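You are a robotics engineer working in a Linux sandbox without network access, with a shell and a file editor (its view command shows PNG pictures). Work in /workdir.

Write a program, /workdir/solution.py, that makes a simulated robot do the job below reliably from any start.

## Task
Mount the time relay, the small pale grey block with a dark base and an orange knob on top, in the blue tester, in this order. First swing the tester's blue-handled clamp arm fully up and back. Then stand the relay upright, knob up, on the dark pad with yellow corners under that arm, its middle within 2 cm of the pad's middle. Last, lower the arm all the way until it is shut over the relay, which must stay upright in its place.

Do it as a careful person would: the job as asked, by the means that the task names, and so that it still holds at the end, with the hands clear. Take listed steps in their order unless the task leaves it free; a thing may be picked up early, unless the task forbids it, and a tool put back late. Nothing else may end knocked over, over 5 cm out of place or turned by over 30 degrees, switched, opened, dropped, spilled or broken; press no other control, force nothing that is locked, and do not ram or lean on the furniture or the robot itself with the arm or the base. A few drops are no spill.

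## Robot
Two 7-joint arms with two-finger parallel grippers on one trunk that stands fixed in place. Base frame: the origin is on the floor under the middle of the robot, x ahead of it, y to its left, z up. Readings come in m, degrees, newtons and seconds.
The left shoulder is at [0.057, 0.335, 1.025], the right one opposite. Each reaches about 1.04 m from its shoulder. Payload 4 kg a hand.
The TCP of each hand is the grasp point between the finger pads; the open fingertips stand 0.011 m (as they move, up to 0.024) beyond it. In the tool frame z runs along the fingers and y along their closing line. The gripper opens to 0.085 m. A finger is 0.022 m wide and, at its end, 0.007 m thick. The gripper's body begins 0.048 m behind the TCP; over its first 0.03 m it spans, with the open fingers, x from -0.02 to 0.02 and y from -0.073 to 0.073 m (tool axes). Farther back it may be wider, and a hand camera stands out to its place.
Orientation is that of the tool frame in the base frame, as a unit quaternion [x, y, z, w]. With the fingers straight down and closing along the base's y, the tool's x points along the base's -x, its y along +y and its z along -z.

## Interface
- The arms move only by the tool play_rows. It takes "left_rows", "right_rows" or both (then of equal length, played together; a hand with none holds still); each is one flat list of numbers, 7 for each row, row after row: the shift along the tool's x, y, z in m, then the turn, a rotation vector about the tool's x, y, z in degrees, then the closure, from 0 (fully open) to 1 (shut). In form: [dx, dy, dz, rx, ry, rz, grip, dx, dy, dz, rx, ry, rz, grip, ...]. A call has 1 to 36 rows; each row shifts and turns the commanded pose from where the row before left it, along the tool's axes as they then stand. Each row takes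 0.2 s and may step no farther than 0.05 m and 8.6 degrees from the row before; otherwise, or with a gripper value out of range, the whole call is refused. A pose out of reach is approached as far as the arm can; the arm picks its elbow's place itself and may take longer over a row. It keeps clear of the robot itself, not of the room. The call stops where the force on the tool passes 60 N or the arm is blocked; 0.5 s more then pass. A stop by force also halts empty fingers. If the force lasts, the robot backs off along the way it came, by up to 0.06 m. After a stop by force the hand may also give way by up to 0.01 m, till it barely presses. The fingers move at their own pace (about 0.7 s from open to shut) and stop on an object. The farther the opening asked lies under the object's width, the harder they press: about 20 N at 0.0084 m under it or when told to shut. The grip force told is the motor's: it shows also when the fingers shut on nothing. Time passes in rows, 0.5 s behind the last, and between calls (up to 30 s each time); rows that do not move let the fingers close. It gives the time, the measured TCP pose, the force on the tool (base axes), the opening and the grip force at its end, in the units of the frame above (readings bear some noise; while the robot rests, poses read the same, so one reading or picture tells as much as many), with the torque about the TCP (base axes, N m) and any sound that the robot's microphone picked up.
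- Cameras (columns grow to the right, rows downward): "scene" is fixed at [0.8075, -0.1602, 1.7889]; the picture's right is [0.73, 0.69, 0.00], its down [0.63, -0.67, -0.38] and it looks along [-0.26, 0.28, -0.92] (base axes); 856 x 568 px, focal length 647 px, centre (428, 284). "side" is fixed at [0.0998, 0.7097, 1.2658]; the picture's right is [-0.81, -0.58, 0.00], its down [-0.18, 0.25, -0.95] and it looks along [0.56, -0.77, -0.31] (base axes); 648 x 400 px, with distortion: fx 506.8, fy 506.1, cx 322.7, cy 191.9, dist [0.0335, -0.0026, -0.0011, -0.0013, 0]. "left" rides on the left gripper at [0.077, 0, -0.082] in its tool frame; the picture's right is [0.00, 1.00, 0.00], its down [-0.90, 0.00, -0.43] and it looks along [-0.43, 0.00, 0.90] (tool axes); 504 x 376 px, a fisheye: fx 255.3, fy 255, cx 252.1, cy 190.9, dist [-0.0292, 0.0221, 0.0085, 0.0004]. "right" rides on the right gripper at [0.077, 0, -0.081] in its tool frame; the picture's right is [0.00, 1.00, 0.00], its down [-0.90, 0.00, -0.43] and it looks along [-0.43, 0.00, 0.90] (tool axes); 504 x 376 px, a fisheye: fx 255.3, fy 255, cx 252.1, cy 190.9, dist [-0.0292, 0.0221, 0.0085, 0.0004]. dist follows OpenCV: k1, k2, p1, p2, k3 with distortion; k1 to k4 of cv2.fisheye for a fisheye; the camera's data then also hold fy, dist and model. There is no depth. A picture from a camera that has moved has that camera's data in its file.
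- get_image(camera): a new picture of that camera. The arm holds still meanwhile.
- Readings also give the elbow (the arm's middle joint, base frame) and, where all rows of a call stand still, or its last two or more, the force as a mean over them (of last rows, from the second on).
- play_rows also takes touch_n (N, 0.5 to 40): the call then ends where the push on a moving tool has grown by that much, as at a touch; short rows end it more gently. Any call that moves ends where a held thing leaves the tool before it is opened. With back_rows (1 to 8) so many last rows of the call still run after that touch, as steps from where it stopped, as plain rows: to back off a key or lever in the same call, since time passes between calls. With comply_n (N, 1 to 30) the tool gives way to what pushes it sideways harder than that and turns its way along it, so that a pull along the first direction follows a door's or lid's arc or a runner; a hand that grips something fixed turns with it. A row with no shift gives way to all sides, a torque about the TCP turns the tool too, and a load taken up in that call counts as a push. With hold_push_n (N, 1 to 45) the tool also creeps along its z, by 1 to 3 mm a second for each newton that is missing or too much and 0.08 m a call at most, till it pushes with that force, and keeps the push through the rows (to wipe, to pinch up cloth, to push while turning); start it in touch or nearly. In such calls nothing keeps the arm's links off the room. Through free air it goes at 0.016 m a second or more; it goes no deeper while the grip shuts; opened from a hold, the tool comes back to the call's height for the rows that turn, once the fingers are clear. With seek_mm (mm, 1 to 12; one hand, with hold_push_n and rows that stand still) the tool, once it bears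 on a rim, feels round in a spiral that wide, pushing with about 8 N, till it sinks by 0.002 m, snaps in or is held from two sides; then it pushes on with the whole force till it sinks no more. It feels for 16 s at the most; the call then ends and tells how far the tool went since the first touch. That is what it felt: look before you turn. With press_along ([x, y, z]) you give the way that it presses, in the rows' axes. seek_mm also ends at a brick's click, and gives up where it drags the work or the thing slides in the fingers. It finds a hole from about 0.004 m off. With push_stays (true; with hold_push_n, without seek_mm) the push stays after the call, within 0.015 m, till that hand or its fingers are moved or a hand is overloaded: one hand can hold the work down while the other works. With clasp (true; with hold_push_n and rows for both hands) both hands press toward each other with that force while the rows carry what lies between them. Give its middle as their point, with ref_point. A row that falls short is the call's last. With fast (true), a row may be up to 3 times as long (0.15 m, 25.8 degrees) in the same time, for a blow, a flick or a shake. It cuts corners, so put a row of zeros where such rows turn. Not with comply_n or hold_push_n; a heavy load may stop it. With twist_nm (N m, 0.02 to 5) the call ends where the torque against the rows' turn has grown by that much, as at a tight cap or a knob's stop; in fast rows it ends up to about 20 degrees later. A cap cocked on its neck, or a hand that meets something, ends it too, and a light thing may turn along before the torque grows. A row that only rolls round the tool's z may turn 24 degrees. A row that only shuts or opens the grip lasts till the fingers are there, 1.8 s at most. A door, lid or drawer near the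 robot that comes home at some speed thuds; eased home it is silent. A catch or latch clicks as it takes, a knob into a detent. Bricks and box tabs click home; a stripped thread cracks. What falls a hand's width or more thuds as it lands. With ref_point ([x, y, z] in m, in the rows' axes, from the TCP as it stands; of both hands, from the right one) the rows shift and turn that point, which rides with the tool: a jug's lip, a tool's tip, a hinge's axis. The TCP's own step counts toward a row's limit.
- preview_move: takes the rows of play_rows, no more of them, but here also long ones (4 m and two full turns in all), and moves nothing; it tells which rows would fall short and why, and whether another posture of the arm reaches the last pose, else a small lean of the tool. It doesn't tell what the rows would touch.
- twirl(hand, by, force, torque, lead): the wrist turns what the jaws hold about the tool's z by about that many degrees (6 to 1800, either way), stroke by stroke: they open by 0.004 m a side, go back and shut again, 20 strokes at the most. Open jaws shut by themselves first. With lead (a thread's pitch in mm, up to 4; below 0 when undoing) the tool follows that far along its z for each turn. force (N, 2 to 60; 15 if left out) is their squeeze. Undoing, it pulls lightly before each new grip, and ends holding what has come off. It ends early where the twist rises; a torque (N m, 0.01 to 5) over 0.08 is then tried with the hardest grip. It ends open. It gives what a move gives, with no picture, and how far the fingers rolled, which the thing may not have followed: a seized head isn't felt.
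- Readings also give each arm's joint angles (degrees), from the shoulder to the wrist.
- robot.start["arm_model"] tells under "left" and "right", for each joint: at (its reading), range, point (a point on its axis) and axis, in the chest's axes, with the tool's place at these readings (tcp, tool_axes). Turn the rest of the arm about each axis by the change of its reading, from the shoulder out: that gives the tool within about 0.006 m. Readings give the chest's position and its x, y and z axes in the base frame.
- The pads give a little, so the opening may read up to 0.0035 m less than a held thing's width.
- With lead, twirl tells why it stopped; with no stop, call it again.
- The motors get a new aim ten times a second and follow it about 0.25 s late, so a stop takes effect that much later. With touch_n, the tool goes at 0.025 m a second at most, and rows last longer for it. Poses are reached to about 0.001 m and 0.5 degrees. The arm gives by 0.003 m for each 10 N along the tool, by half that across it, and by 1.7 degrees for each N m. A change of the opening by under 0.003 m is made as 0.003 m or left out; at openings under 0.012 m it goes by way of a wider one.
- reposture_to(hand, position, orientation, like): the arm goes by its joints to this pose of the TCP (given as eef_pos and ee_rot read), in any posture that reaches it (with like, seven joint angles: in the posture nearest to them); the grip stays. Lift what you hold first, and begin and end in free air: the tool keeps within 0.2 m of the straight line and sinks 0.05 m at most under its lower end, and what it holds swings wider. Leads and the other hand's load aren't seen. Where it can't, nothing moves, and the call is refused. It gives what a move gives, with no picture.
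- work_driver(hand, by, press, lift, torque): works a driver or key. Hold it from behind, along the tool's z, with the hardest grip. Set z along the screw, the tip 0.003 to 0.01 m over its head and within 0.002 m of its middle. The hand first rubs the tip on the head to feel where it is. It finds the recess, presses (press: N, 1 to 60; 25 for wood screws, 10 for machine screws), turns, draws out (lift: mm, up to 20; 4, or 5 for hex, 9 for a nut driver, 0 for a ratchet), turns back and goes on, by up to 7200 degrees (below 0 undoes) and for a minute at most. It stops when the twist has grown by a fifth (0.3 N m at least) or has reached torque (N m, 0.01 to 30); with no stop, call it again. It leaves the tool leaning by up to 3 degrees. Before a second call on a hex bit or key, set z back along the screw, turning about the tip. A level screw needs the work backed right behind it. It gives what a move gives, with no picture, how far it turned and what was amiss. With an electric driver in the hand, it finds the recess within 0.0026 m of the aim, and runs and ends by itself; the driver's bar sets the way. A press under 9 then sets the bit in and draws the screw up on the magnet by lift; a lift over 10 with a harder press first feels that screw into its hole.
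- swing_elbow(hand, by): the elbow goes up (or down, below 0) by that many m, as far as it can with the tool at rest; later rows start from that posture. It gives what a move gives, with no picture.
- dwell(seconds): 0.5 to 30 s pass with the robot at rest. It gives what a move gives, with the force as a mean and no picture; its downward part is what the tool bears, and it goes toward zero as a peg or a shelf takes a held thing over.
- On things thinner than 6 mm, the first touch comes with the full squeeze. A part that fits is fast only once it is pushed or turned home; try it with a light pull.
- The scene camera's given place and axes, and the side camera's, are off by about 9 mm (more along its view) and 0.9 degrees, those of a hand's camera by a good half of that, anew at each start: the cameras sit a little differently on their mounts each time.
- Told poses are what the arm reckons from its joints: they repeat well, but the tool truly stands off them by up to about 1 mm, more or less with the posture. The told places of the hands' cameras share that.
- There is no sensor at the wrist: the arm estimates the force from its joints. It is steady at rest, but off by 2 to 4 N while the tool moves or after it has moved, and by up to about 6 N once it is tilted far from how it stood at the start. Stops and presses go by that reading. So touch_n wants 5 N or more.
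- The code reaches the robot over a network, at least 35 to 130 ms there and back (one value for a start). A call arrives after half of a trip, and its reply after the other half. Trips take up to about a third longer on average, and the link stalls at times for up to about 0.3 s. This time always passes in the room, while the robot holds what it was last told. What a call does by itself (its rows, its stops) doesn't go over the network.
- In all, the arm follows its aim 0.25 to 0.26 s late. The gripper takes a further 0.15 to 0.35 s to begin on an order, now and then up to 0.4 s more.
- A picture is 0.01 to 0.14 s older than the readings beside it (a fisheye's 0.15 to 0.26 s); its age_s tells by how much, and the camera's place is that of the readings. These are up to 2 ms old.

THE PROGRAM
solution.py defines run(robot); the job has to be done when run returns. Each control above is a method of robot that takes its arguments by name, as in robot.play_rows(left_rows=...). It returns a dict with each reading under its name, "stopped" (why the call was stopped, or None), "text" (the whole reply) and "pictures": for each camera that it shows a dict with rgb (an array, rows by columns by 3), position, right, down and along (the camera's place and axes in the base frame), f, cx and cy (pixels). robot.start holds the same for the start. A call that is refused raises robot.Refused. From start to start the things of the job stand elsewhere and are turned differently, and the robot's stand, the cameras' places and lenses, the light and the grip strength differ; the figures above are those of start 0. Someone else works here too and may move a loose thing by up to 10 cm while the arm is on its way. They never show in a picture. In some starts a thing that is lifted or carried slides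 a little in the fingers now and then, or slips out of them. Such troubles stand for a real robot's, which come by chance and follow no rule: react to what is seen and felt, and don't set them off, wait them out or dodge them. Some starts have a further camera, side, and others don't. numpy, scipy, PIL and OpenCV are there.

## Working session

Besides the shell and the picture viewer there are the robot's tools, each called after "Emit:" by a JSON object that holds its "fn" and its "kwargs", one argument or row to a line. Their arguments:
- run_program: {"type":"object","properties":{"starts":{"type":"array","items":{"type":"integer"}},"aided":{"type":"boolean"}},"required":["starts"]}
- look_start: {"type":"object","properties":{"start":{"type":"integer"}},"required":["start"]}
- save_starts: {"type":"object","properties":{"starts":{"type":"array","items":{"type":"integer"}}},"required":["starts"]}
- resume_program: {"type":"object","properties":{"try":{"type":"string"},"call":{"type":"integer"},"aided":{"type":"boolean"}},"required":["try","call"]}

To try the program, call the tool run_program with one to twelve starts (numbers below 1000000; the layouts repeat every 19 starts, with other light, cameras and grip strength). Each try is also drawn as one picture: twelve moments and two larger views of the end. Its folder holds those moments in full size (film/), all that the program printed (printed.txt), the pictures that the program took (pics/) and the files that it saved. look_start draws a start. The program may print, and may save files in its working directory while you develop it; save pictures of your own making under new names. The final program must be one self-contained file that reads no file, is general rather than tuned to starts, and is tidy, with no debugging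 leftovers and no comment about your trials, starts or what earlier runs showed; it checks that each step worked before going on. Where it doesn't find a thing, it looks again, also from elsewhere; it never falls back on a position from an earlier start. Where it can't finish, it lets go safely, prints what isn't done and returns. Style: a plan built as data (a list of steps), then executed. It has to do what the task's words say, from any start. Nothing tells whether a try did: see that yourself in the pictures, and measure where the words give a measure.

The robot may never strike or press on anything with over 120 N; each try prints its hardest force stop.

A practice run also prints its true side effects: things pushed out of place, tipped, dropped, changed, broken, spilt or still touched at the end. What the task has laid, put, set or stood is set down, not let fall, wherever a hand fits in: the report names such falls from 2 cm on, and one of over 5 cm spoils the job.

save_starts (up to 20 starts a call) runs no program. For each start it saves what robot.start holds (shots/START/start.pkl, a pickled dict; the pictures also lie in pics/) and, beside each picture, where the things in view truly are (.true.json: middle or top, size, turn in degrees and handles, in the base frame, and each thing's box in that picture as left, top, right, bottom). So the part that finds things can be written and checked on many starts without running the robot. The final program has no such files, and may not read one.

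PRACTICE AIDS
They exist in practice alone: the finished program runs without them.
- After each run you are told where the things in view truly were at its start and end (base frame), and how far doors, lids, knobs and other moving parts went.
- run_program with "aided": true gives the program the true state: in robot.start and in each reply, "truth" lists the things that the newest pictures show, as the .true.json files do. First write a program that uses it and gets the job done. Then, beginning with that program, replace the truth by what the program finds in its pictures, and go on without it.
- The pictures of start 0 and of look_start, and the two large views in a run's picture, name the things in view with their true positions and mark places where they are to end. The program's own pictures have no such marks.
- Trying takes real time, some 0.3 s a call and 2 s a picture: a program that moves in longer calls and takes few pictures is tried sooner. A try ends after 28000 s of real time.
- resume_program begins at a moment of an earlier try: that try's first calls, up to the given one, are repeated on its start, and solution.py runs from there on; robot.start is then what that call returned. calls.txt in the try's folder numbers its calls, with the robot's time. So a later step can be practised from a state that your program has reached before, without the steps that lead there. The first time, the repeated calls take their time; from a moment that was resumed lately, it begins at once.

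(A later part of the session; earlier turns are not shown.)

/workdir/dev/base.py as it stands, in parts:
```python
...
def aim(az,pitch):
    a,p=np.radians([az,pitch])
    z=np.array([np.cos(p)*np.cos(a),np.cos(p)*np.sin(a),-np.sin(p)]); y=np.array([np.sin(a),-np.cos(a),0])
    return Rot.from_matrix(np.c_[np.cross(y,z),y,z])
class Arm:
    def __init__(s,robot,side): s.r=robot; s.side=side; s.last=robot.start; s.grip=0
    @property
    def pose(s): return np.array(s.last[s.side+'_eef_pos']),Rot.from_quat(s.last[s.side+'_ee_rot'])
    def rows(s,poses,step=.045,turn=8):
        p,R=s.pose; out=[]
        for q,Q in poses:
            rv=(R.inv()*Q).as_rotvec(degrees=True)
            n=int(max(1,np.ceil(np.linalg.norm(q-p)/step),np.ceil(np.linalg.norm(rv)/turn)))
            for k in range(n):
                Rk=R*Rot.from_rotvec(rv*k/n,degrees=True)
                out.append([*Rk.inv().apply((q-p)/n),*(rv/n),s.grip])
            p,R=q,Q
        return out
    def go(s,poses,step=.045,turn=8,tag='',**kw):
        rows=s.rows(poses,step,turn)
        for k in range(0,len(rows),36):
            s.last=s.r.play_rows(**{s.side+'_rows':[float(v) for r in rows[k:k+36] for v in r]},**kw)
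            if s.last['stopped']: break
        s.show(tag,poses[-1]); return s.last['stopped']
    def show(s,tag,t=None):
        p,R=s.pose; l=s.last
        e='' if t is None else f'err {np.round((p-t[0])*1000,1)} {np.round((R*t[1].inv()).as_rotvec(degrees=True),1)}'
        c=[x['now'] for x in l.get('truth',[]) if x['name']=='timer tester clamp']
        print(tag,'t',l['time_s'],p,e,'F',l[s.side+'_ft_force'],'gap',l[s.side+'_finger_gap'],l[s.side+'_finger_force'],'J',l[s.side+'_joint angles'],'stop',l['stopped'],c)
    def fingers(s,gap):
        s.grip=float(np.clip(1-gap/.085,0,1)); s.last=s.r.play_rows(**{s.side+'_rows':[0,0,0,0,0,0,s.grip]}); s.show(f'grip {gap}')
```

```bash
cd /workdir; python3 - <<'E'
s=open('dev/base.py').read()
s=s.replace("s.grip=0\n","s.grip=0; s.cmd=None\n",1).replace("p,R=s.pose; out=[]","p,R=s.cmd or s.pose; out=[]")
s=s.replace("        s.show(tag,poses[-1]); return","        s.cmd=None if s.last['stopped'] else poses[-1]\n        if tag: s.show(tag,poses[-1])\n        return")
s=s.replace("; s.show(f'grip {gap}')","")
open('dev/base.py','w').write(s)
E
cat dev/base.py > solution.py; cat >> solution.py <<'E'
def run(robot):
    T={t['name']:t for t in robot.start['truth']}
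    pad=np.array(T['timer tester pad']['top']); c=T['timer tester clamp']; piv=np.array(c['pivot']); h=np.array(c['handles'][0])
    a=Arm(robot,'left')
    z=aim(-20,20).apply([0,0,1])
    def fork(th,back=0):
        Q=Rot.from_euler('x',th,degrees=True); d=Q.apply([0,np.cos(np.radians(18)),np.sin(np.radians(18))])
        y=np.cross(z,d); y/=np.linalg.norm(y)
        return piv+Q.apply(h-piv)+.012*d-back*z,Rot.from_matrix(np.c_[np.cross(y,z),y,z])
    p,R=fork(0,.15)
    a.last=robot.reposture_to(hand='left',position=(p+[0,0,.12]).tolist(),orientation=R.as_quat().tolist(),like=[0,55,-45,85,-30,-30,90])
    a.grip=1-.05/.085
    a.go([fork(0,.08),fork(0)],step=.03,tag='in'); a.fingers(.022)
    log=[]
    for t in [0,1,2,3,4,5,6,7,8,10,13,16,20,30,40,50,60,70,74,77,79,81,83,85,80,78,76,74,70,60,40,20,14,10,8,6,4,2,0,-2,-4,0]:
        st=a.go([fork(t)]); l=a.last
        now=[x['now'] for x in l['truth'] if x['name']=='timer tester clamp'][0]
        n=Rot.from_euler('x',now+15,degrees=True).apply([0,0,1])
        log.append(f"{t}:{now}/{-n@l['left_ft_force']:.1f}"+''.join('['+x+']' for x in l['text'].split('\n') if not x.startswith(('left','chest','time'))))
        if st: break
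    print(' '.join(log))
E
```

```text
(no output)
```

Emit:
{"fn": "run_program", "kwargs": {
  "starts": [3,7,10,1],
  "aided": true
}}

```text
start 3: the program ran to its end; ended at 54 s after 45 calls; force stops 0; side effects: none; picture: runs/005_start3/film.png
truly, at the start (base frame, m): timer tester clamp middle [0.938, 0.053, 0.876], turned to -0.0 degrees (shut 0.0, open 80.0); grey time relay middle [0.716, -0.044, 0.82], turned -95.0 degrees; timer tester pad top [0.9, 0.04, 0.802], turned -90.0 degrees; grey time relay delay dial middle [0.701, -0.042, 0.861], turned to 0.0 degrees (shut 0.0, open 150.0); yellow cam switch knob middle [0.729, -0.281, 0.856], turned to 0.0 degrees (shut 0.0, open 150.0)
truly, at the end (base frame, m): timer tester clamp middle [0.938, 0.053, 0.876], turned to -0.0 degrees (shut 0.0, open 80.0); grey time relay middle [0.716, -0.044, 0.82], turned -95.0 degrees; timer tester pad top [0.9, 0.04, 0.802], turned -90.0 degrees; regulator tester clamp middle [0.969, 0.365, 0.995], turned to 80.0 degrees (shut 0.0, open 80.0); grey time relay delay dial middle [0.701, -0.042, 0.861], turned to 0.0 degrees (shut 0.0, open 150.0); timer tester power switch middle [1.239, -0.04, 0.92], turned to -0.0 degrees (shut 0.0, open 50.0); red voltage regulator knob middle [0.68, 0.42, 0.889], turned to 0.0 degrees (shut 0.0, open 270.0); red voltage regulator middle [0.692, 0.421, 0.834], turned -86.0 degrees; yellow cam switch knob middle [0.729, -0.281, 0.856], turned to 0.0 degrees (shut 0.0, open 150.0)
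truly, parts that move: timer tester clamp turns from 0 (shut) to 80 (open) degrees: -0 at the start, -0 to 80 on the way, -0 at the end; grey time relay delay dial turns from 0 (shut) to 150 (open) degrees: 0 at the start, 0 to 0 on the way, 0 at the end; yellow cam switch knob turns from 0 (shut) to 150 (open) degrees: 0 at the start, 0 to 0 on the way, 0 at the end; regulator tester clamp turns from 0 (shut) to 80 (open) degrees: 80 at the start, 80 to 80 on the way, 80 at the end; red voltage regulator knob turns from 0 (shut) to 270 (open) degrees: 0 at the start, 0 to 0 on the way, 0 at the end; timer tester power switch turns from 0 (shut) to 50 (open) degrees: -0 at the start, -0 to -0 on the way, -0 at the end; contact sequence tester clamp turns from 0 (shut) to 80 (open) degrees: 80 at the start, 80 to 80 on the way, 80 at the end
0.001]][right_ft_force: [-0.3, 0.6, 0.6]][right_ft_torque: [-0.11, 0.1, 0.0]][right_finger_gap: 0.0851][right_finger_force: 0.0][right_joint angles: [-26.7, 16.9, -63.4, 81.6, 15.1, 90.5, 144.5]][right_elbow: [0.16, -0.3911, 1.4291]] 6:1.1/10.4[right_eef_pos: [0.4133, -0.2021, 1.1247]][right_ee_rot: [0.0, 1.0, 0.001, 0.001]][right_ft_force: [-0.4, 0.5, 0.4]][right_ft_torque: [-0.1, 0.07, 0.0]][right_finger_gap: 0.0851][right_finger_force: 0.0][right_joint angles: [-26.7, 16.9, -63.4, 81.6, 15.1, 90.5, 144.5]][right_elbow: [0.1599, -0.39, 1.4291]] 4:0.8/6.9[right_eef_pos: [0.4132, -0.2022, 1.1247]][right_ee_rot: [0.0, 1.0, 0.001, 0.001]][right_ft_force: [-0.4, 0.5, 0.4]][right_ft_torque: [-0.09, 0.09, 0.01]][right_finger_gap: 0.0851][right_finger_force: 0.0][right_joint angles: [-26.7, 16.9, -63.4, 81.6, 15.1, 90.5, 144.5]][right_elbow: [0.16, -0.3911, 1.429]] 2:0.5/4.8[right_eef_pos: [0.4131, -0.2022, 1.1247]][right_ee_rot: [0.0, 1.0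, 0.001, 0.001]][right_ft_force: [-0.5, 0.4, 0.3]][right_ft_torque: [-0.09, 0.08, -0.01]][right_finger_gap: 0.0851][right_finger_force: 0.2][right_joint angles: [-26.7, 16.9, -63.4, 81.6, 15.1, 90.5, 144.5]][right_elbow: [0.1601, -0.3902, 1.4291]][heard: click] 0:0.0/-1.2[right_eef_pos: [0.413, -0.2022, 1.1247]][right_ee_rot: [0.0, 1.0, 0.001, 0.001]][right_ft_force: [-0.4, 0.7, 0.3]][right_ft_torque: [-0.11, 0.1, 0.01]][right_finger_gap: 0.0851][right_finger_force: 0.3][right_joint angles: [-26.7, 16.9, -63.4, 81.6, 15.1, 90.5, 144.5]][right_elbow: [0.1601, -0.3902, 1.4291]] -2:-0.0/-2.1[right_eef_pos: [0.4129, -0.2024, 1.1248]][right_ee_rot: [0.0, 1.0, 0.001, 0.001]][right_ft_force: [-0.3, 0.5, 0.6]][right_ft_torque: [-0.1, 0.11, 0.0]][right_finger_gap: 0.0851][right_finger_force: 0.0][right_joint angles: [-26.7, 16.9, -63.4, 81.6, 15.1, 90.5, 144.5]][right_elbow: [0.1601, -0.3902, 1.4291]] -4:-0.0/-10.0[right_eef_pos: [0.4127, -0.2024, 1.1248]][right_ee_rot: [0.0, 1.0, 0.001, 0.001]][right_ft_force: [-0.6, 0.4, 0.4]][right_ft_torque: [-0.08, 0.09, 0.02]][right_finger_gap: 0.0851][right_finger_force: 0.1][right_joint angles: [-26.7, 16.9, -63.4, 81.6, 15.1, 90.5, 144.5]][right_elbow: [0.1601, -0.3902, 1.4291]] 0:-0.0/0.0[right_eef_pos: [0.413, -0.2023, 1.1247]][right_ee_rot: [0.0, 1.0, 0.001, 0.001]][right_ft_force: [0.1, 0.4, 0.1]][right_ft_torque: [-0.09, 0.15, 0.03]][right_finger_gap: 0.0851][right_finger_force: 0.1][right_joint angles: [-26.7, 16.9, -63.4, 81.6, 15.1, 90.6, 144.5]][right_elbow: [0.1601, -0.3902, 1.4291]]

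start 7: the program ran to its end; ended at 58 s after 45 calls; force stops 0; side effects: none; picture: runs/005_start7/film.png
truly, at the start (base frame, m): timer tester clamp middle [0.838, 0.004, 0.876], turned to -0.0 degrees (shut 0.0, open 80.0); grey time relay middle [0.619, 0.098, 0.82], turned -95.0 degrees; timer tester pad top [0.8, -0.01, 0.802], turned -90.0 degrees; yellow cam switch knob middle [0.578, -0.2, 0.856], turned to 0.0 degrees (shut 0.0, open 150.0); grey time relay delay dial middle [0.604, 0.1, 0.861], turned to 0.0 degrees (shut 0.0, open 150.0); yellow cam switch middle [0.596, -0.199, 0.817], turned -86.0 degrees; red voltage regulator knob middle [0.58, 0.37, 0.889], turned to 0.0 degrees (shut 0.0, open 270.0); black cam switch knob middle [0.578, -0.338, 0.856], turned to 0.0 degrees (shut 0.0, open 150.0); red voltage regulator middle [0.592, 0.371, 0.834], turned -86.0 degrees; black cam switch middle [0.596, -0.339, 0.817], turned -93.0 degrees
truly, at the end (base frame, m): timer tester clamp middle [0.838, 0.004, 0.876], turned to -0.0 degrees (shut 0.0, open 80.0); grey time relay middle [0.619, 0.098, 0.82], turned -95.0 degrees; timer tester pad top [0.8, -0.01, 0.802], turned -90.0 degrees; grey time relay delay dial middle [0.604, 0.1, 0.861], turned to 0.0 degrees (shut 0.0, open 150.0); regulator tester clamp middle [0.869, 0.316, 0.995], turned to 80.0 degrees (shut 0.0, open 80.0); timer tester start button middle [1.105, 0.05, 0.891], slid to -0.0 (shut 0.0, open 0.003); yellow cam switch knob middle [0.578, -0.2, 0.856], turned to 0.0 degrees (shut 0.0, open 150.0); yellow cam switch middle [0.596, -0.199, 0.817], turned -86.0 degrees; black cam switch knob middle [0.578, -0.338, 0.856], turned to 0.0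 degrees (shut 0.0, open 150.0); regulator tester power switch middle [1.137, 0.32, 0.936], turned to -0.0 degrees (shut 0.0, open 50.0); red voltage regulator knob middle [0.58, 0.37, 0.889], turned to 0.0 degrees (shut 0.0, open 270.0); red voltage regulator middle [0.592, 0.371, 0.834], turned -86.0 degrees; black cam switch middle [0.596, -0.339, 0.817], turned -93.0 degrees
truly, parts that move: timer tester clamp turns from 0 (shut) to 80 (open) degrees: -0 at the start, -0 to 80 on the way, -0 at the end; yellow cam switch knob turns from 0 (shut) to 150 (open) degrees: 0 at the start, 0 to 0 on the way, 0 at the end; grey time relay delay dial turns from 0 (shut) to 150 (open) degrees: 0 at the start, 0 to 0 on the way, 0 at the end; red voltage regulator knob turns from 0 (shut) to 270 (open) degrees: 0 at the start, 0 to 0 on the way, 0 at the end; black cam switch knob turns from 0 (shut) to 150 (open) degrees: 0 at the start, 0 to 0 on the way, 0 at the end; regulator tester clamp turns from 0 (shut) to 80 (open) degrees: 80 at the start, 80 to 80 on the way, 80 at the end; timer tester start button slides from 0 (shut) to 3 (open) mm: -0 at the start, -0 to -0 on the way, -0 at the end; regulator tester power switch turns from 0 (shut) to 50 (open) degrees: -0 at the start, -0 to -0 on the way, -0 at the end
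.1247]][right_ee_rot: [0.001, 1.0, 0.0, 0.0]][right_ft_force: [-0.7, 0.9, 2.4]][right_ft_torque: [0.16, 0.16, -0.1]][right_finger_gap: 0.0853][right_finger_force: 0.2][right_joint angles: [6.8, 18.3, -30.6, 72.7, 9.2, 91.4, 144.1]][right_elbow: [0.189, -0.3211, 1.4251]] 6:2.6/9.0[right_eef_pos: [0.4399, -0.1318, 1.1246]][right_ee_rot: [0.001, 1.0, 0.0, 0.0]][right_ft_force: [-0.4, 0.9, 2.6]][right_ft_torque: [0.16, 0.18, -0.1]][right_finger_gap: 0.0853][right_finger_force: 0.1][right_joint angles: [6.7, 18.3, -30.6, 72.7, 9.2, 91.4, 144.1]][right_elbow: [0.189, -0.3211, 1.4251]] 4:0.9/9.8[right_eef_pos: [0.44, -0.1318, 1.1246]][right_ee_rot: [0.001, 1.0, 0.0, 0.0]][right_ft_force: [-0.6, 1.1, 2.3]][right_ft_torque: [0.13, 0.16, -0.09]][right_finger_gap: 0.0853][right_finger_force: 0.0][right_joint angles: [6.7, 18.3, -30.6, 72.7, 9.2, 91.4, 144.1]][right_elbow: [0.189, -0.3211, 1.4251]] 2:0.6/5.5[right_eef_pos: [0.4399, -0.1318, 1.1246]][right_ee_rot: [0.001, 1.0, 0.0, 0.0]][right_ft_force: [-0.7, 0.9, 2.4]][right_ft_torque: [0.16, 0.13, -0.1]][right_finger_gap: 0.0853][right_finger_force: 0.0][right_joint angles: [6.7, 18.3, -30.6, 72.7, 9.2, 91.4, 144.1]][right_elbow: [0.189, -0.3211, 1.4251]][heard: click] 0:-0.0/-1.5[right_eef_pos: [0.4397, -0.1319, 1.1247]][right_ee_rot: [0.001, 1.0, 0.0, 0.0]][right_ft_force: [-0.8, 0.9, 2.6]][right_ft_torque: [0.16, 0.13, -0.1]][right_finger_gap: 0.0853][right_finger_force: 0.0][right_joint angles: [6.7, 18.3, -30.6, 72.7, 9.2, 91.4, 144.1]][right_elbow: [0.189, -0.3211, 1.4251]] -2:-0.0/-6.5[right_eef_pos: [0.4396, -0.132, 1.1247]][right_ee_rot: [0.001, 1.0, 0.0, 0.0]][right_ft_force: [-0.6, 1.0, 2.5]][right_ft_torque: [0.12, 0.14, -0.1]][right_finger_gap: 0.0853][right_finger_force: 0.0][right_joint angles: [6.7, 18.3, -30.6, 72.7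, 9.2, 91.4, 144.1]][right_elbow: [0.189, -0.3211, 1.4251]] -4:-0.0/-9.7[right_eef_pos: [0.4394, -0.132, 1.1248]][right_ee_rot: [0.001, 1.0, 0.0, 0.001]][right_ft_force: [-0.6, 1.0, 2.4]][right_ft_torque: [0.13, 0.15, -0.11]][right_finger_gap: 0.0853][right_finger_force: 0.0][right_joint angles: [6.7, 18.3, -30.6, 72.7, 9.2, 91.4, 144.1]][right_elbow: [0.189, -0.3211, 1.4251]] 0:-0.0/0.4[right_eef_pos: [0.4397, -0.1319, 1.1247]][right_ee_rot: [0.001, 1.0, 0.0, 0.0]][right_ft_force: [-0.8, 1.1, 2.5]][right_ft_torque: [0.12, 0.12, -0.08]][right_finger_gap: 0.0853][right_finger_force: 0.0][right_joint angles: [6.7, 18.3, -30.6, 72.7, 9.2, 91.4, 144.1]][right_elbow: [0.189, -0.3211, 1.4251]]

start 10: the program ran to its end; ended at 53 s after 45 calls; force stops 0; side effects: none; picture: runs/005_start10/film.png
truly, at the start (base frame, m): timer tester clamp middle [0.838, 0.003, 0.876], turned to -0.0 degrees (shut 0.0, open 80.0); grey time relay middle [0.585, 0.049, 0.82], turned -95.0 degrees; timer tester pad top [0.8, -0.01, 0.802], turned -90.0 degrees; yellow cam switch knob middle [0.578, -0.23, 0.856], turned to 0.0 degrees (shut 0.0, open 150.0); black cam switch knob middle [0.578, -0.368, 0.856], turned to 0.0 degrees (shut 0.0, open 150.0); yellow cam switch middle [0.596, -0.229, 0.817], turned -86.0 degrees; grey time relay delay dial middle [0.57, 0.051, 0.861], turned to 0.0 degrees (shut 0.0, open 150.0); black cam switch middle [0.596, -0.369, 0.817], turned -93.0 degrees; red voltage regulator knob middle [0.58, 0.37, 0.889], turned to 0.0 degrees (shut 0.0, open 270.0)
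truly, at the end (base frame, m): timer tester clamp middle [0.838, 0.003, 0.876], turned to -0.0 degrees (shut 0.0, open 80.0); grey time relay middle [0.585, 0.049, 0.82], turned -95.0 degrees; timer tester pad top [0.8, -0.01, 0.802], turned -90.0 degrees; regulator tester clamp middle [0.869, 0.315, 0.995], turned to 80.0 degrees (shut 0.0, open 80.0); timer tester start button middle [1.105, 0.05, 0.891], slid to -0.0 (shut 0.0, open 0.003); grey time relay delay dial middle [0.57, 0.051, 0.861], turned to 0.0 degrees (shut 0.0, open 150.0); yellow cam switch knob middle [0.578, -0.23, 0.856], turned to 0.0 degrees (shut 0.0, open 150.0); timer tester power switch middle [1.139, -0.09, 0.92], turned to -0.0 degrees (shut 0.0, open 50.0); black cam switch knob middle [0.578, -0.368, 0.856], turned to 0.0 degrees (shut 0.0, open 150.0); yellow cam switch middle [0.596, -0.229, 0.817], turned -86.0 degrees; regulator tester power switch middle [1.137, 0.32, 0.936], turned to -0.0 degrees (shut 0.0, open 50.0); red voltage regulator knob middle [0.58, 0.37, 0.889], turned to 0.0 degrees (shut 0.0, open 270.0); red voltage regulator middle [0.592, 0.371, 0.834], turned -86.0 degrees; black cam switch middle [0.596, -0.369, 0.817], turned -93.0 degrees
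truly, parts that move: timer tester clamp turns from 0 (shut) to 80 (open) degrees: -0 at the start, -0 to 80 on the way, -0 at the end; yellow cam switch knob turns from 0 (shut) to 150 (open) degrees: 0 at the start, 0 to 0 on the way, 0 at the end; black cam switch knob turns from 0 (shut) to 150 (open) degrees: 0 at the start, 0 to 0 on the way, 0 at the end; grey time relay delay dial turns from 0 (shut) to 150 (open) degrees: 0 at the start, 0 to 0 on the way, 0 at the end; red voltage regulator knob turns from 0 (shut) to 270 (open) degrees: 0 at the start, 0 to 0 on the way, 0 at the end; regulator tester clamp turns from 0 (shut) to 80 (open) degrees: 80 at the start, 80 to 80 on the way, 80 at the end; timer tester start button slides from 0 (shut) to 3 (open) mm: -0 at the start, -0 to -0 on the way, -0 at the end; timer tester power switch turns from 0 (shut) to 50 (open) degrees: -0 at the start, -0 to -0 on the way, -0 at the end
[right_ee_rot: [0.0, 1.0, 0.0, 0.0]][right_ft_force: [-0.1, 0.7, 0.2]][right_ft_torque: [-0.18, -0.24, 0.04]][right_finger_gap: 0.085][right_finger_force: 0.0][right_joint angles: [-15.6, 14.0, -48.5, 76.6, 10.5, 93.9, 148.6]][right_elbow: [0.152, -0.363, 1.4341]] 6:1.9/6.1[right_eef_pos: [0.4165, -0.1943, 1.1472]][right_ee_rot: [0.0, 1.0, 0.0, 0.0]][right_ft_force: [-0.1, 0.7, 0.2]][right_ft_torque: [-0.17, -0.25, 0.04]][right_finger_gap: 0.085][right_finger_force: 0.1][right_joint angles: [-15.6, 14.0, -48.5, 76.6, 10.5, 93.9, 148.6]][right_elbow: [0.152, -0.363, 1.4341]] 4:1.0/7.2[right_eef_pos: [0.4165, -0.1943, 1.1472]][right_ee_rot: [0.0, 1.0, 0.0, 0.0]][right_ft_force: [-0.1, 0.7, 0.3]][right_ft_torque: [-0.18, -0.24, 0.04]][right_finger_gap: 0.085][right_finger_force: 0.1][right_joint angles: [-15.6, 14.0, -48.5, 76.6, 10.5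, 93.9, 148.6]][right_elbow: [0.152, -0.363, 1.4341]] 2:0.6/2.5[right_eef_pos: [0.4164, -0.1944, 1.1472]][right_ee_rot: [0.0, 1.0, 0.0, 0.0]][right_ft_force: [-0.1, 0.8, 0.2]][right_ft_torque: [-0.18, -0.25, 0.04]][right_finger_gap: 0.085][right_finger_force: 0.0][right_joint angles: [-15.6, 14.0, -48.5, 76.6, 10.5, 93.9, 148.6]][right_elbow: [0.152, -0.363, 1.4341]][heard: click] 0:0.0/-3.0[right_eef_pos: [0.4162, -0.1944, 1.1473]][right_ee_rot: [0.0, 1.0, 0.0, 0.0]][right_ft_force: [-0.1, 0.8, 0.2]][right_ft_torque: [-0.2, -0.25, 0.04]][right_finger_gap: 0.085][right_finger_force: 0.0][right_joint angles: [-15.6, 14.0, -48.5, 76.6, 10.5, 93.9, 148.6]][right_elbow: [0.152, -0.363, 1.4341]] -2:-0.0/-7.2[right_eef_pos: [0.4161, -0.1945, 1.1473]][right_ee_rot: [0.0, 1.0, 0.0, 0.0]][right_ft_force: [0.0, 0.7, 0.2]][right_ft_torque: [-0.19, -0.23, 0.04]][right_finger_gap: 0.085][right_finger_force: 0.0][right_joint angles: [-15.6, 14.0, -48.5, 76.6, 10.5, 93.9, 148.6]][right_elbow: [0.152, -0.363, 1.4341]] -4:-0.0/-12.7[right_eef_pos: [0.4159, -0.1945, 1.1474]][right_ee_rot: [0.0, 1.0, 0.0, 0.001]][right_ft_force: [-0.1, 0.7, 0.3]][right_ft_torque: [-0.18, -0.25, 0.04]][right_finger_gap: 0.085][right_finger_force: 0.0][right_joint angles: [-15.6, 14.0, -48.5, 76.6, 10.5, 93.9, 148.6]][right_elbow: [0.152, -0.363, 1.4341]] 0:-0.0/-2.6[right_eef_pos: [0.4162, -0.1944, 1.1473]][right_ee_rot: [0.0, 1.0, 0.0, 0.0]][right_ft_force: [0.0, 0.7, 0.3]][right_ft_torque: [-0.18, -0.24, 0.03]][right_finger_gap: 0.085][right_finger_force: 0.1][right_joint angles: [-15.6, 14.0, -48.5, 76.6, 10.5, 93.9, 148.6]][right_elbow: [0.152, -0.363, 1.4341]]

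start 1: the program ran to its end; ended at 21 s after 14 calls; force stops 0; side effects: timer rig clamp is still touched; picture: runs/005_start1/film.png
truly, at the start (base frame, m): timer tester clamp middle [0.938, -0.047, 0.876], turned to -0.0 degrees (shut 0.0, open 80.0); grey time relay middle [0.784, 0.157, 0.82], turned -95.0 degrees; timer tester pad top [0.9, -0.06, 0.802], turned -90.0 degrees
truly, at the end (base frame, m): timer tester clamp middle [0.938, -0.047, 0.877], turned to 0.3 degrees (shut 0.0, open 80.0); grey time relay middle [0.784, 0.157, 0.82], turned -95.0 degrees; timer tester pad top [0.9, -0.06, 0.802], turned -90.0 degrees; grey time relay delay dial middle [0.769, 0.159, 0.861], turned to 0.0 degrees (shut 0.0, open 150.0); regulator tester clamp middle [0.969, 0.265, 0.995], turned to 80.0 degrees (shut 0.0, open 80.0); timer tester start button middle [1.205, 0.0, 0.891], slid to -0.0 (shut 0.0, open 0.003); timer tester power switch middle [1.239, -0.14, 0.92], turned to -0.0 degrees (shut 0.0, open 50.0); regulator tester power switch middle [1.237, 0.27, 0.936], turned to -0.0 degrees (shut 0.0, open 50.0); red voltage regulator knob middle [0.68, 0.32, 0.889], turned to 0.0 degrees (shut 0.0, open 270.0); red voltage regulator middle [0.692, 0.321, 0.834], turned -86.0 degrees
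truly, parts that move: timer tester clamp turns from 0 (shut) to 80 (open) degrees: -0 at the start, -0 to 0.4 on the way, 0.3 at the end; grey time relay delay dial turns from 0 (shut) to 150 (open) degrees: 0 at the start, 0 to 0 on the way, 0 at the end; regulator tester clamp turns from 0 (shut) to 80 (open) degrees: 80 at the start, 80 to 80 on the way, 80 at the end; red voltage regulator knob turns from 0 (shut) to 270 (open) degrees: 0 at the start, 0 to 0 on the way, 0 at the end; timer tester start button slides from 0 (shut) to 3 (open) mm: -0 at the start, -0 to -0 on the way, -0 at the end; timer tester power switch turns from 0 (shut) to 50 (open) degrees: -0 at the start, -0 to -0 on the way, -0 at the end; regulator tester power switch turns from 0 (shut) to 50 (open) degrees: -0 at the start, -0 to -0 on the way, -0 at the end
 0.03]][right_finger_gap: 0.085][right_finger_force: 0.1][right_joint angles: [31.8, 4.7, -1.2, 75.7, 0.1, 99.6, 146.9]][right_elbow: [0.092, -0.3159, 1.4441]] 4:0.3/4.2[right_eef_pos: [0.3488, -0.1417, 1.187]][right_ee_rot: [0.001, 1.0, 0.0, 0.0]][right_ft_force: [-0.3, -0.5, -1.8]][right_ft_torque: [0.22, -0.01, 0.03]][right_finger_gap: 0.085][right_finger_force: 0.1][right_joint angles: [31.8, 4.7, -1.2, 75.7, 0.1, 99.6, 146.9]][right_elbow: [0.092, -0.3159, 1.4441]] 5:0.3/4.9[right_eef_pos: [0.3489, -0.1417, 1.187]][right_ee_rot: [0.001, 1.0, 0.0, 0.0]][right_ft_force: [-0.3, -0.4, -1.8]][right_ft_torque: [0.2, -0.01, 0.03]][right_finger_gap: 0.085][right_finger_force: 0.1][right_joint angles: [31.8, 4.7, -1.2, 75.7, 0.1, 99.6, 146.9]][right_elbow: [0.092, -0.3159, 1.4441]] 6:0.4/4.7[right_eef_pos: [0.3489, -0.1417, 1.187]][right_ee_rot: [0.001, 1.0, 0.0, 0.0]][right_ft_force: [-0.4, -0.5, -1.8]][right_ft_torque: [0.21, -0.01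, 0.03]][right_finger_gap: 0.085][right_finger_force: 0.0][right_joint angles: [31.8, 4.7, -1.2, 75.7, 0.1, 99.6, 146.9]][right_elbow: [0.092, -0.3159, 1.4441]] 7:0.4/5.7[right_eef_pos: [0.3489, -0.1417, 1.187]][right_ee_rot: [0.001, 1.0, 0.0, 0.0]][right_ft_force: [-0.3, -0.5, -1.8]][right_ft_torque: [0.21, 0.0, 0.04]][right_finger_gap: 0.085][right_finger_force: 0.1][right_joint angles: [31.8, 4.7, -1.2, 75.7, 0.1, 99.6, 146.9]][right_elbow: [0.092, -0.3159, 1.4441]] 8:0.4/5.5[right_eef_pos: [0.3488, -0.1417, 1.187]][right_ee_rot: [0.001, 1.0, 0.0, 0.0]][right_ft_force: [-0.3, -0.5, -1.9]][right_ft_torque: [0.23, -0.02, 0.02]][right_finger_gap: 0.085][right_finger_force: 0.0][right_joint angles: [31.8, 4.7, -1.2, 75.7, 0.1, 99.6, 146.9]][right_elbow: [0.092, -0.3159, 1.4441]] 10:0.4/2.9[right_eef_pos: [0.3488, -0.1416, 1.187]][right_ee_rot: [0.001, 1.0, 0.0, 0.0]][right_ft_force: [-0.3, -0.5, -1.9]][right_ft_torque: [0.22, 0.0, 0.04]][right_finger_gap: 0.085][right_finger_force: 0.1][right_joint angles: [31.8, 4.7, -1.2, 75.7, 0.1, 99.6, 146.9]][right_elbow: [0.092, -0.3159, 1.4441]] 13:0.3/-2.3[right_eef_pos: [0.3487, -0.1418, 1.187]][right_ee_rot: [0.001, 1.0, 0.0, 0.0]][right_ft_force: [0.1, -0.2, -1.9]][right_ft_torque: [0.2, 0.04, 0.02]][right_finger_gap: 0.085][right_finger_force: 0.0][right_joint angles: [31.8, 4.7, -1.2, 75.7, 0.1, 99.6, 146.9]][right_elbow: [0.092, -0.3159, 1.4441]][stops so far: 1][stopped in row 1 (left hand): the arm was blocked (hand on something outside); the commanded pose is now the measured one]
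```

```bash
cd /workdir/runs; for s in 3 7 10 1; do echo "== $s"; python3 -c "
import re
t=open('005_start$s/printed.txt').read()
t=re.sub(r'\[right_[^\[\]]*(\[[^\]]*\])?\]','',t); print(t[:1000])"; done
```

```text
== 3
in t 10.2 [0.9385 0.1228 0.9134] err [ 0.5 -0.6  0.7] [ 0.1 -0.2  0.1] F [-0.7, -0.6, 0.8] gap 0.0505 0.1 J [-15.7, 83.5, -73.5, 66.0, -32.1, -28.1, 22.8] stop None [-0.0]
0:-0.0/-0.9 1:-0.0/-0.2 2:0.2/2.2 3:0.5/6.6 4:0.9/9.5 5:1.0/10.5 6:1.1/9.6 7:1.3/10.5 8:5.7/5.6 10:9.5/-1.5 13:12.0/-0.2 16:14.6/0.9 20:18.9/-0.4 30:28.6/0.5 40:39.1/0.4 50:48.7/-0.7 60:58.7/0.9 70:69.3/-0.6 74:73.2/0.3 77:76.3/-0.7 79:77.8/0.6 81:80.0/1.5 83:80.0/4.6 85:80.0/7.1 80:80.0/-0.4 78:78.7/-1.9 76:76.6/-2.4 74:74.7/-1.8 70:70.2/-2.3 60:60.4/-1.5 40:40.7/-0.6 20:20.1/-1.5 14:14.1/0.5 10:10.0/-1.2 8:8.4/-0.6 6:1.1/10.4 4:0.8/6.9 2:0.5/4.8[heard: click] 0:0.0/-1.2 -2:-0.0/-2.1 -4:-0.0/-10.0 0:-0.0/0.0

== 7
in t 10.4 [0.8374 0.0728 0.9119] err [-0.6 -0.6 -0.8] [-0.2  0.1 -0.1] F [2.8, 1.6, -0.6] gap 0.0504 0.0 J [-16.5, 81.3, -74.2, 87.8, -22.9, -46.4, 8.8] stop None [-0.0]
0:-0.0/1.2 1:0.0/2.1 2:0.2/4.8 3:0.6/8.9 4:1.0/13.1 5:3.5/7.9 6:4.6/5.4 7:5.4/5.6 8:5.9/2.9 10:8.9/0.9 13:11.6/2.0 16:14.7/2.2 20:19.2/2.3 30:28.7/3.1 40:38.9/2.8 50:49.0/2.3 60:59.1/2.3 70:68.7/3.6 74:73.2/2.5 77:75.9/3.4 79:78.0/2.3 81:80.0/3.5 83:80.0/9.6 85:80.0/12.4 80:80.0/2.1 78:79.0/1.1 76:76.7/2.7 74:74.8/0.7 70:70.8/2.2 60:60.8/0.9 40:40.3/1.5 20:20.9/1.5 14:14.7/-0.3 10:10.6/1.4 8:8.4/1.0 6:2.6/9.0 4:0.9/9.8 2:0.6/5.5[heard: click] 0:-0.0/-1.5 -2:-0.0/-6.5 -4:-0.0/-9.7 0:-0.0/0.4

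== 10
in t 11.5 [0.8368 0.0737 0.9126] err [-1.2  0.3 -0.1] [-0.2  0.4  0.1] F [1.5, -0.2, 1.2] gap 0.0503 0.1 J [-16.5, 81.2, -74.3, 87.9, -23.5, -46.7, 8.9] stop None [-0.0]
0:-0.0/-1.3 1:0.0/-2.1 2:0.2/0.3 3:0.5/3.2 4:0.9/6.2 5:2.0/7.2 6:3.6/5.1 7:5.6/3.5 8:7.2/0.2 10:9.7/-1.5 13:11.9/-1.7 16:15.0/-1.2 20:18.8/-0.5 30:29.0/-2.1 40:38.7/-1.6 50:49.0/-1.2 60:58.9/0.4 70:68.8/-0.7 74:72.9/0.0 77:75.9/0.4 79:77.8/0.3 81:80.0/0.2 83:80.0/4.0 85:80.0/7.1 80:80.0/0.2 78:79.1/-1.7 76:76.6/-1.1 74:74.6/-1.8 70:70.5/-0.9 60:60.7/-1.6 40:40.9/-1.9 20:19.5/-2.3 14:14.5/-2.3 10:10.1/-2.2 8:8.3/-3.2 6:1.9/6.1 4:1.0/7.2 2:0.6/2.5[heard: click] 0:0.0/-3.0 -2:-0.0/-7.2 -4:-0.0/-12.7 0:-0.0/-2.6

== 1
in t 10.7 [0.9387 0.0233 0.9125] err [ 0.7 -0.1 -0.2] [-0.1  0.1 -0. ] F [-5.1, -1.3, 3.0] gap 0.0503 0.0 J [-3.7, 83.6, -71.6, 58.3, -34.2, -31.6, 21.0] stop None [-0.0]
0:-0.0/-3.3 1:-0.0/-4.3 2:0.1/-0.2 3:0.3/6.1 4:0.3/4.2 5:0.3/4.9 6:0.4/4.7 7:0.4/5.7 8:0.4/5.5 10:0.4/2.9 13:0.3/-2.3[stops so far: 1][stopped in row 1 (left hand): the arm was blocked (hand on something outside); the commanded pose is now the measured one]
```

```bash
cd /workdir; cat > dev/kin.py <<'E'
import pickle,numpy as np
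from scipy.spatial.transform import Rotation as Rot
M=pickle.load(open('/workdir/shots/0/start.pkl','rb'))['arm_model']
def fk(side,q):
    m=M[side];R=np.eye(3);t=np.array([0,0,1.025]);P=[];A=[]
    for p,a,q0,qi in zip(m['point'],m['axis'],m['at'],q):
        p=np.array(p);a=np.array(a)/np.linalg.norm(a);P.append(R@p+t);A.append(R@a)
        Q=Rot.from_rotvec(a*np.radians(qi-q0)).as_matrix();t=R@(p-Q@p)+t;R=R@Q
    return np.array(P),np.array(A),R@m['tcp']+t,R@np.array(m['tool_axes']).T
def torques(side,q,F):
    P,A,tcp,R=fk(side,q);z=(tcp-P[5])/np.linalg.norm(tcp-P[5]);u=(P[3]-P[1])/.4208;f=(P[5]-P[3])/.3144
    C=[(1,1.1636,P[1]+.0996*u),(2,1.1636,P[1]+.328*u),(3,.93,P[3]+.0755*f),(4,.678,P[3]+.272*f),(5,.678,P[5]+.0455*z),(6,.5,P[5]+.136*z),(6,1.0,P[5]+.215*z)]
    g=np.array([sum(A[j]@np.cross(c-P[j],[0,0,-9.81*m]) for k,m,c in C if k>=j) for j in range(7)])
    return g,np.array([A[j]@np.cross(tcp-P[j],F) for j in range(7)])
E
python3 - <<'E'
import sys;sys.path.insert(0,'/workdir/dev')
from kin import *
from scipy.optimize import minimize
np.set_printoptions(suppress=True,precision=2,linewidth=150)
n=-np.array([0,-np.sin(np.radians(18)),np.cos(np.radians(18))])
for s,q,c in (('right',[25.9,76.7,-21.9,35.5,-73.2,-22.8,152.6],3.5),('left',[-3.7,83.6,-71.6,58.3,-34.2,-31.6,21],7.5),('left',[-15.7,83.5,-73.5,66,-32.1,-28.1,22.8],11.3)):
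    g,j=torques(s,q,n);print(fk(s,q)[2],g,j,(g+c*j)[1])
for side in ('left','right'):
  for h in ([.928,.03,.915],[.928,.08,.915],[.928,.13,.915],[.878,.03,.915],[.828,.03,.915]):
    def cap(q):
        g,j=torques(side,q,n);return (38-g[1])/j[1]
    r=minimize(lambda q:-cap(q),[-10,80,-70,60,-30,-30,20],constraints=[{'type':'eq','fun':lambda q:(fk(side,q)[2]-h)*100},{'type':'ineq','fun':lambda q:(fk(side,q)[0][[3,5],2]-.98)*100}],method='SLSQP',options={'maxiter':300})
    P,A,t,R=fk(side,r.x);z=R[:,2]
    print(side,h,'cap %.1f'%-r.fun,r.x.round(0),'elbow',P[3],'az %.0f pitch %.0f'%(np.degrees(np.arctan2(z[1],z[0])),-np.degrees(np.arcsin(z[2]))))
E
```

```text
[0.94 0.11 0.91] [ 0.   31.19  1.86 10.59 -1.12  0.13 -0.  ] [ 0.27  0.92 -0.07  0.53 -0.1   0.1  -0.  ] 34.40768172673911
[0.94 0.02 0.91] [ 0.   28.06  8.72  3.35 -1.5  -0.49 -0.  ] [-0.27  0.81  0.42  0.04 -0.14 -0.14  0.  ] 34.15614360868008
[0.94 0.12 0.91] [ 0.   26.68  9.84  2.86 -1.34 -0.57 -0.  ] [-0.27  0.74  0.49  0.01 -0.12 -0.14  0.  ] 35.064975887879115
left [0.928, 0.03, 0.915] cap 14.9 [-12.  96. -90.  62. -24. -19.  20.] elbow [0.47 0.43 0.99] az -32 pitch 12
left [0.928, 0.08, 0.915] cap 16.6 [-17.  96. -90.  65. -24. -20.  20.] elbow [0.46 0.47 0.99] az -31 pitch 12
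left [0.928, 0.13, 0.915] cap 18.1 [-22.  96. -90.  68. -24. -20.  20.] elbow [0.44 0.5  0.99] az -29 pitch 12
left [0.878, 0.03, 0.915] cap 20.4 [-18.  96. -89.  72. -25. -20.  20.] elbow [0.46 0.47 0.99] az -37 pitch 12
left [0.828, 0.03, 0.915] cap 27.2 [-23.  97. -89.  81. -28. -19.  20.] elbow [0.44 0.5  0.98] az -43 pitch 12
right [0.928, 0.03, 0.915] cap 12.7 [ -5.  96. -90.  56. -23. -20.  20.] elbow [ 0.48 -0.38  0.99] az 33 pitch 12
right [0.928, 0.08, 0.915] cap 10.9 [  1.  95. -90.  50. -24. -19.  20.] elbow [ 0.48 -0.33  0.99] az 34 pitch 12
right [0.928, 0.13, 0.915] cap 9.2 [  8.  95. -90.  42. -27. -17.  20.] elbow [ 0.48 -0.28  0.99] az 35 pitch 12
right [0.878, 0.03, 0.915] cap 17.2 [-11.  96. -90.  68. -23. -21.  20.] elbow [ 0.47 -0.42  0.99] az 38 pitch 12
right [0.828, 0.03, 0.915] cap 22.7 [-16.  97. -90.  77. -25. -21.  20.] elbow [ 0.46 -0.46  0.98] az 44 pitch 12
```

```bash
cd /workdir; cat dev/base.py > solution.py; cat >> solution.py <<'E'
def run(robot):
    T={t['name']:t for t in robot.start['truth']}
    c=T['timer tester clamp']; piv=np.array(c['pivot']); h=np.array(c['handles'][0])
    a=Arm(robot,'left')
    z=aim(-28,15).apply([0,0,1])
    def fork(th,back=0,inw=0,lead=0):
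        Q=Rot.from_euler('x',th,degrees=True); d=Q.apply([0,np.cos(np.radians(18)),np.sin(np.radians(18))])
        y=np.cross(z,d); y/=np.linalg.norm(y)
        return piv+Q.apply(h-piv)+(.014-inw)*d-(back+.004)*z,Rot.from_euler('x',lead,degrees=True)*Rot.from_matrix(np.c_[np.cross(y,z),y,z])
    p,R=fork(0,.12)
    a.last=robot.reposture_to(hand='left',position=(p+[0,0,.12]).tolist(),orientation=R.as_quat().tolist(),like=[0,55,-45,85,-30,-30,40])
    a.grip=1-.045/.085
    a.go([fork(0,.08)]); e=a.last['left_elbow']
    a.last=robot.swing_elbow(hand='left',by=1.02-e[2]); print(e,a.last['left_elbow'],a.last['time_s'])
    a.go([fork(0)],step=.03,tag='in'); a.fingers(0)
    def log(t):
        l=a.last; print(t,[x['now'] for x in l['truth'] if x['name']=='timer tester clamp'][0],l['left_ft_force'],l['left_ft_torque'][0],l['left_finger_gap'],l['stopped'] and 'STOP',l.get('heard',''))
    log('grip')
    for t in [(2,0,0),(4,0,0),(4,.003,0),(4,.006,0),(4,.006,3),(4,.006,6),(5,.009,6),(6,.012,8),(9,.008,4),(14,0,0)]:
        a.go([fork(t[0],0,*t[1:])]); log(t)
    a.fingers(.022)
    a.go([fork(t) for t in np.linspace(14,84,15)[1:]],tag='open'); a.go([fork(80)]); a.fingers(.045); a.go([fork(80,.08)])
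E
```

```text
(no output)
```

Emit:
{"fn": "run_program", "kwargs": {
  "starts": [1,20],
  "aided": true
}}

```text
start 1: the program ran to its end; ended at 31 s after 20 calls; force stops 0; side effects: none; picture: runs/006_start1/film.png
truly, at the start (base frame, m): timer tester clamp middle [0.938, -0.047, 0.876], turned to -0.0 degrees (shut 0.0, open 80.0); grey time relay middle [0.784, 0.157, 0.82], turned -95.0 degrees; timer tester pad top [0.9, -0.06, 0.802], turned -90.0 degrees
truly, at the end (base frame, m): timer tester clamp middle [0.938, -0.115, 0.951], turned to 80.0 degrees (shut 0.0, open 80.0); grey time relay middle [0.784, 0.157, 0.82], turned -95.0 degrees; timer tester pad top [0.9, -0.06, 0.802], turned -90.0 degrees; grey time relay delay dial middle [0.769, 0.159, 0.861], turned to 0.0 degrees (shut 0.0, open 150.0); timer tester start button middle [1.205, 0.0, 0.891], slid to -0.0 (shut 0.0, open 0.003); regulator tester clamp middle [0.969, 0.265, 0.995], turned to 80.0 degrees (shut 0.0, open 80.0); timer tester power switch middle [1.239, -0.14, 0.92], turned to -0.0 degrees (shut 0.0, open 50.0); yellow cam switch knob middle [0.629, -0.381, 0.856], turned to 0.0 degrees (shut 0.0, open 150.0); yellow cam switch middle [0.647, -0.38, 0.817], turned -86.0 degrees; contact sequence tester clamp middle [0.941, -0.519, 0.947], turned to 80.0 degrees (shut 0.0, open 80.0)
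truly, parts that move: timer tester clamp turns from 0 (shut) to 80 (open) degrees: -0 at the start, -0 to 80 on the way, 80 at the end; grey time relay delay dial turns from 0 (shut) to 150 (open) degrees: 0 at the start, 0 to 0 on the way, 0 at the end; regulator tester clamp turns from 0 (shut) to 80 (open) degrees: 80 at the start, 80 to 80 on the way, 80 at the end; red voltage regulator knob turns from 0 (shut) to 270 (open) degrees: 0 at the start, 0 to 0 on the way, 0 at the end; timer tester start button slides from 0 (shut) to 3 (open) mm: -0 at the start, -0 to -0 on the way, -0 at the end; regulator tester power switch turns from 0 (shut) to 50 (open) degrees: -0 at the start, -0 to -0 on the way, -0 at the end; timer tester power switch turns from 0 (shut) to 50 (open) degrees: -0 at the start, -0 to -0 on the way, -0 at the end; contact sequence tester clamp turns from 0 (shut) to 80 (open) degrees: 80 at the start, 80 to 80 on the way, 80 at the end
[0.4521, 0.4712, 1.088] [0.453, 0.4801, 1.0308] 10.9
in t 12.1 [0.9337 0.0271 0.9151] err [-0.9 -0.   0.7] [-0.   0.3 -0.1] F [-5.5, 1.8, 2.4] gap 0.0452 0.1 J [-9.6, 90.8, -83.0, 60.6, -26.0, -24.0, 31.0] stop None [-0.0]
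grip 0.0 [-5.9, 0.8, 3.1] -0.01 0.0175 None 
(2, 0, 0) 0.5 [-7.9, 0.7, -2.8] -0.7 0.0175 None 
(4, 0, 0) 0.7 [-7.6, 1.1, -5.4] -0.97 0.0183 None 
(4, 0.003, 0) 0.7 [-10.6, 4.0, -5.3] -0.95 0.0183 None 
(4, 0.006, 0) 0.8 [-12.9, 7.1, -5.5] -0.93 0.0183 None 
(4, 0.006, 3) 0.8 [-11.9, 7.9, -3.7] -0.96 0.0195 None 
(4, 0.006, 6) 0.9 [-12.0, 5.8, -6.0] -1.19 0.0207 None 
(5, 0.009, 6) 0.8 [-15.5, 11.9, -4.5] -1.12 0.0215 None 
(6, 0.012, 8) 0.9 [-19.9, 13.6, -2.8] -0.82 0.023 None 
(9, 0.008, 4) 0.8 [-15.6, 9.7, -4.1] -0.63 0.023 None 
(14, 0, 0) 0.5 [-7.6, 1.2, 0.8] -0.54 0.0226 STOP 
open t 27.7 [ 0.9382 -0.1426  1.0276] err [3.6 6.  0.8] [ 1.4 -0.2  0. ] F [-6.6, 8.6, 3.8] gap 0.023 4.5 J [33.3, 68.9, 19.0, 34.2, -69.1, 6.4, 64.2] stop None [80.0]

start 20: the program ran to its end; ended at 33 s after 20 calls; force stops 0; side effects: none; picture: runs/006_start20/film.png
truly, at the start (base frame, m): timer tester clamp middle [0.938, -0.047, 0.876], turned to -0.0 degrees (shut 0.0, open 80.0); grey time relay middle [0.784, 0.157, 0.82], turned -95.0 degrees; timer tester pad top [0.9, -0.06, 0.802], turned -90.0 degrees; yellow cam switch knob middle [0.629, -0.381, 0.856], turned to 0.0 degrees (shut 0.0, open 150.0); red voltage regulator knob middle [0.68, 0.32, 0.889], turned to 0.0 degrees (shut 0.0, open 270.0); yellow cam switch middle [0.647, -0.38, 0.817], turned -86.0 degrees; red voltage regulator middle [0.692, 0.321, 0.834], turned -86.0 degrees; grey time relay delay dial middle [0.769, 0.159, 0.861], turned to 0.0 degrees (shut 0.0, open 150.0)
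truly, at the end (base frame, m): timer tester clamp middle [0.938, -0.115, 0.951], turned to 80.0 degrees (shut 0.0, open 80.0); grey time relay middle [0.784, 0.157, 0.82], turned -95.0 degrees; timer tester pad top [0.9, -0.06, 0.802], turned -90.0 degrees; grey time relay delay dial middle [0.769, 0.159, 0.861], turned to 0.0 degrees (shut 0.0, open 150.0); regulator tester clamp middle [0.969, 0.265, 0.995], turned to 80.0 degrees (shut 0.0, open 80.0); timer tester start button middle [1.205, 0.0, 0.891], slid to -0.0 (shut 0.0, open 0.003); yellow cam switch knob middle [0.629, -0.381, 0.856], turned to 0.0 degrees (shut 0.0, open 150.0); timer tester power switch middle [1.239, -0.14, 0.92], turned to -0.0 degrees (shut 0.0, open 50.0); yellow cam switch middle [0.647, -0.38, 0.817], turned -86.0 degrees; contact sequence tester clamp middle [0.941, -0.519, 0.947], turned to 80.0 degrees (shut 0.0, open 80.0)
truly, parts that move: timer tester clamp turns from 0 (shut) to 80 (open) degrees: -0 at the start, -0 to 80 on the way, 80 at the end; yellow cam switch knob turns from 0 (shut) to 150 (open) degrees: 0 at the start, 0 to 0 on the way, 0 at the end; red voltage regulator knob turns from 0 (shut) to 270 (open) degrees: 0 at the start, 0 to 0 on the way, 0 at the end; grey time relay delay dial turns from 0 (shut) to 150 (open) degrees: 0 at the start, 0 to 0 on the way, 0 at the end; regulator tester clamp turns from 0 (shut) to 80 (open) degrees: 80 at the start, 80 to 80 on the way, 80 at the end; timer tester start button slides from 0 (shut) to 3 (open) mm: -0 at the start, -0 to -0 on the way, -0 at the end; regulator tester power switch turns from 0 (shut) to 50 (open) degrees: -0 at the start, -0 to -0 on the way, -0 at the end; timer tester power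 switch turns from 0 (shut) to 50 (open) degrees: -0 at the start, -0 to -0 on the way, -0 at the end
[0.4519, 0.4701, 1.0859] [0.4526, 0.4799, 1.025] 10.6
in t 12.0 [0.9347 0.027  0.9148] err [ 0.1 -0.1  0.4] [ 0.   0.  -0.1] F [0.3, 5.7, 2.6] gap 0.0451 0.1 J [-9.5, 90.9, -82.9, 60.4, -25.5, -23.9, 30.5] stop None [-0.0]
grip 0.0 [0.5, 5.8, 2.4] -0.21 0.0172 None 
(2, 0, 0) 0.5 [-1.1, 5.1, -1.2] -0.58 0.0176 None 
(4, 0, 0) 1.6 [-2.2, 8.9, -7.0] -1.09 0.018 None 
(4, 0.003, 0) 1.7 [-6.0, 12.1, -6.3] -1.01 0.018 None 
(4, 0.006, 0) 1.7 [-6.7, 15.1, -5.1] -1.0 0.018 None 
(4, 0.006, 3) 3.4 [-6.5, 9.3, -0.5] -1.0 0.0185 None 
(4, 0.006, 6) 5.5 [-9.6, 11.7, 2.5] -1.31 0.0187 None 
(5, 0.009, 6) 7.0 [-6.5, 12.9, 5.9] -0.85 0.0185 None 
(6, 0.012, 8) 10.1 [-10.1, 13.7, 11.3] -1.07 0.018 None 
(9, 0.008, 4) 11.5 [-4.9, 11.1, 7.4] -0.82 0.0172 None 
(14, 0, 0) 14.2 [3.2, 5.3, -1.8] -0.41 0.0167 None 
open t 26.9 [ 0.9381 -0.143   1.0277] err [3.5 5.6 0.9] [ 0.1 -0.4  0.6] F [-0.5, 11.3, 2.6] gap 0.0231 3.8 J [32.5, 68.7, 15.1, 34.9, -73.5, 4.2, 71.0] stop None [80.0]
```

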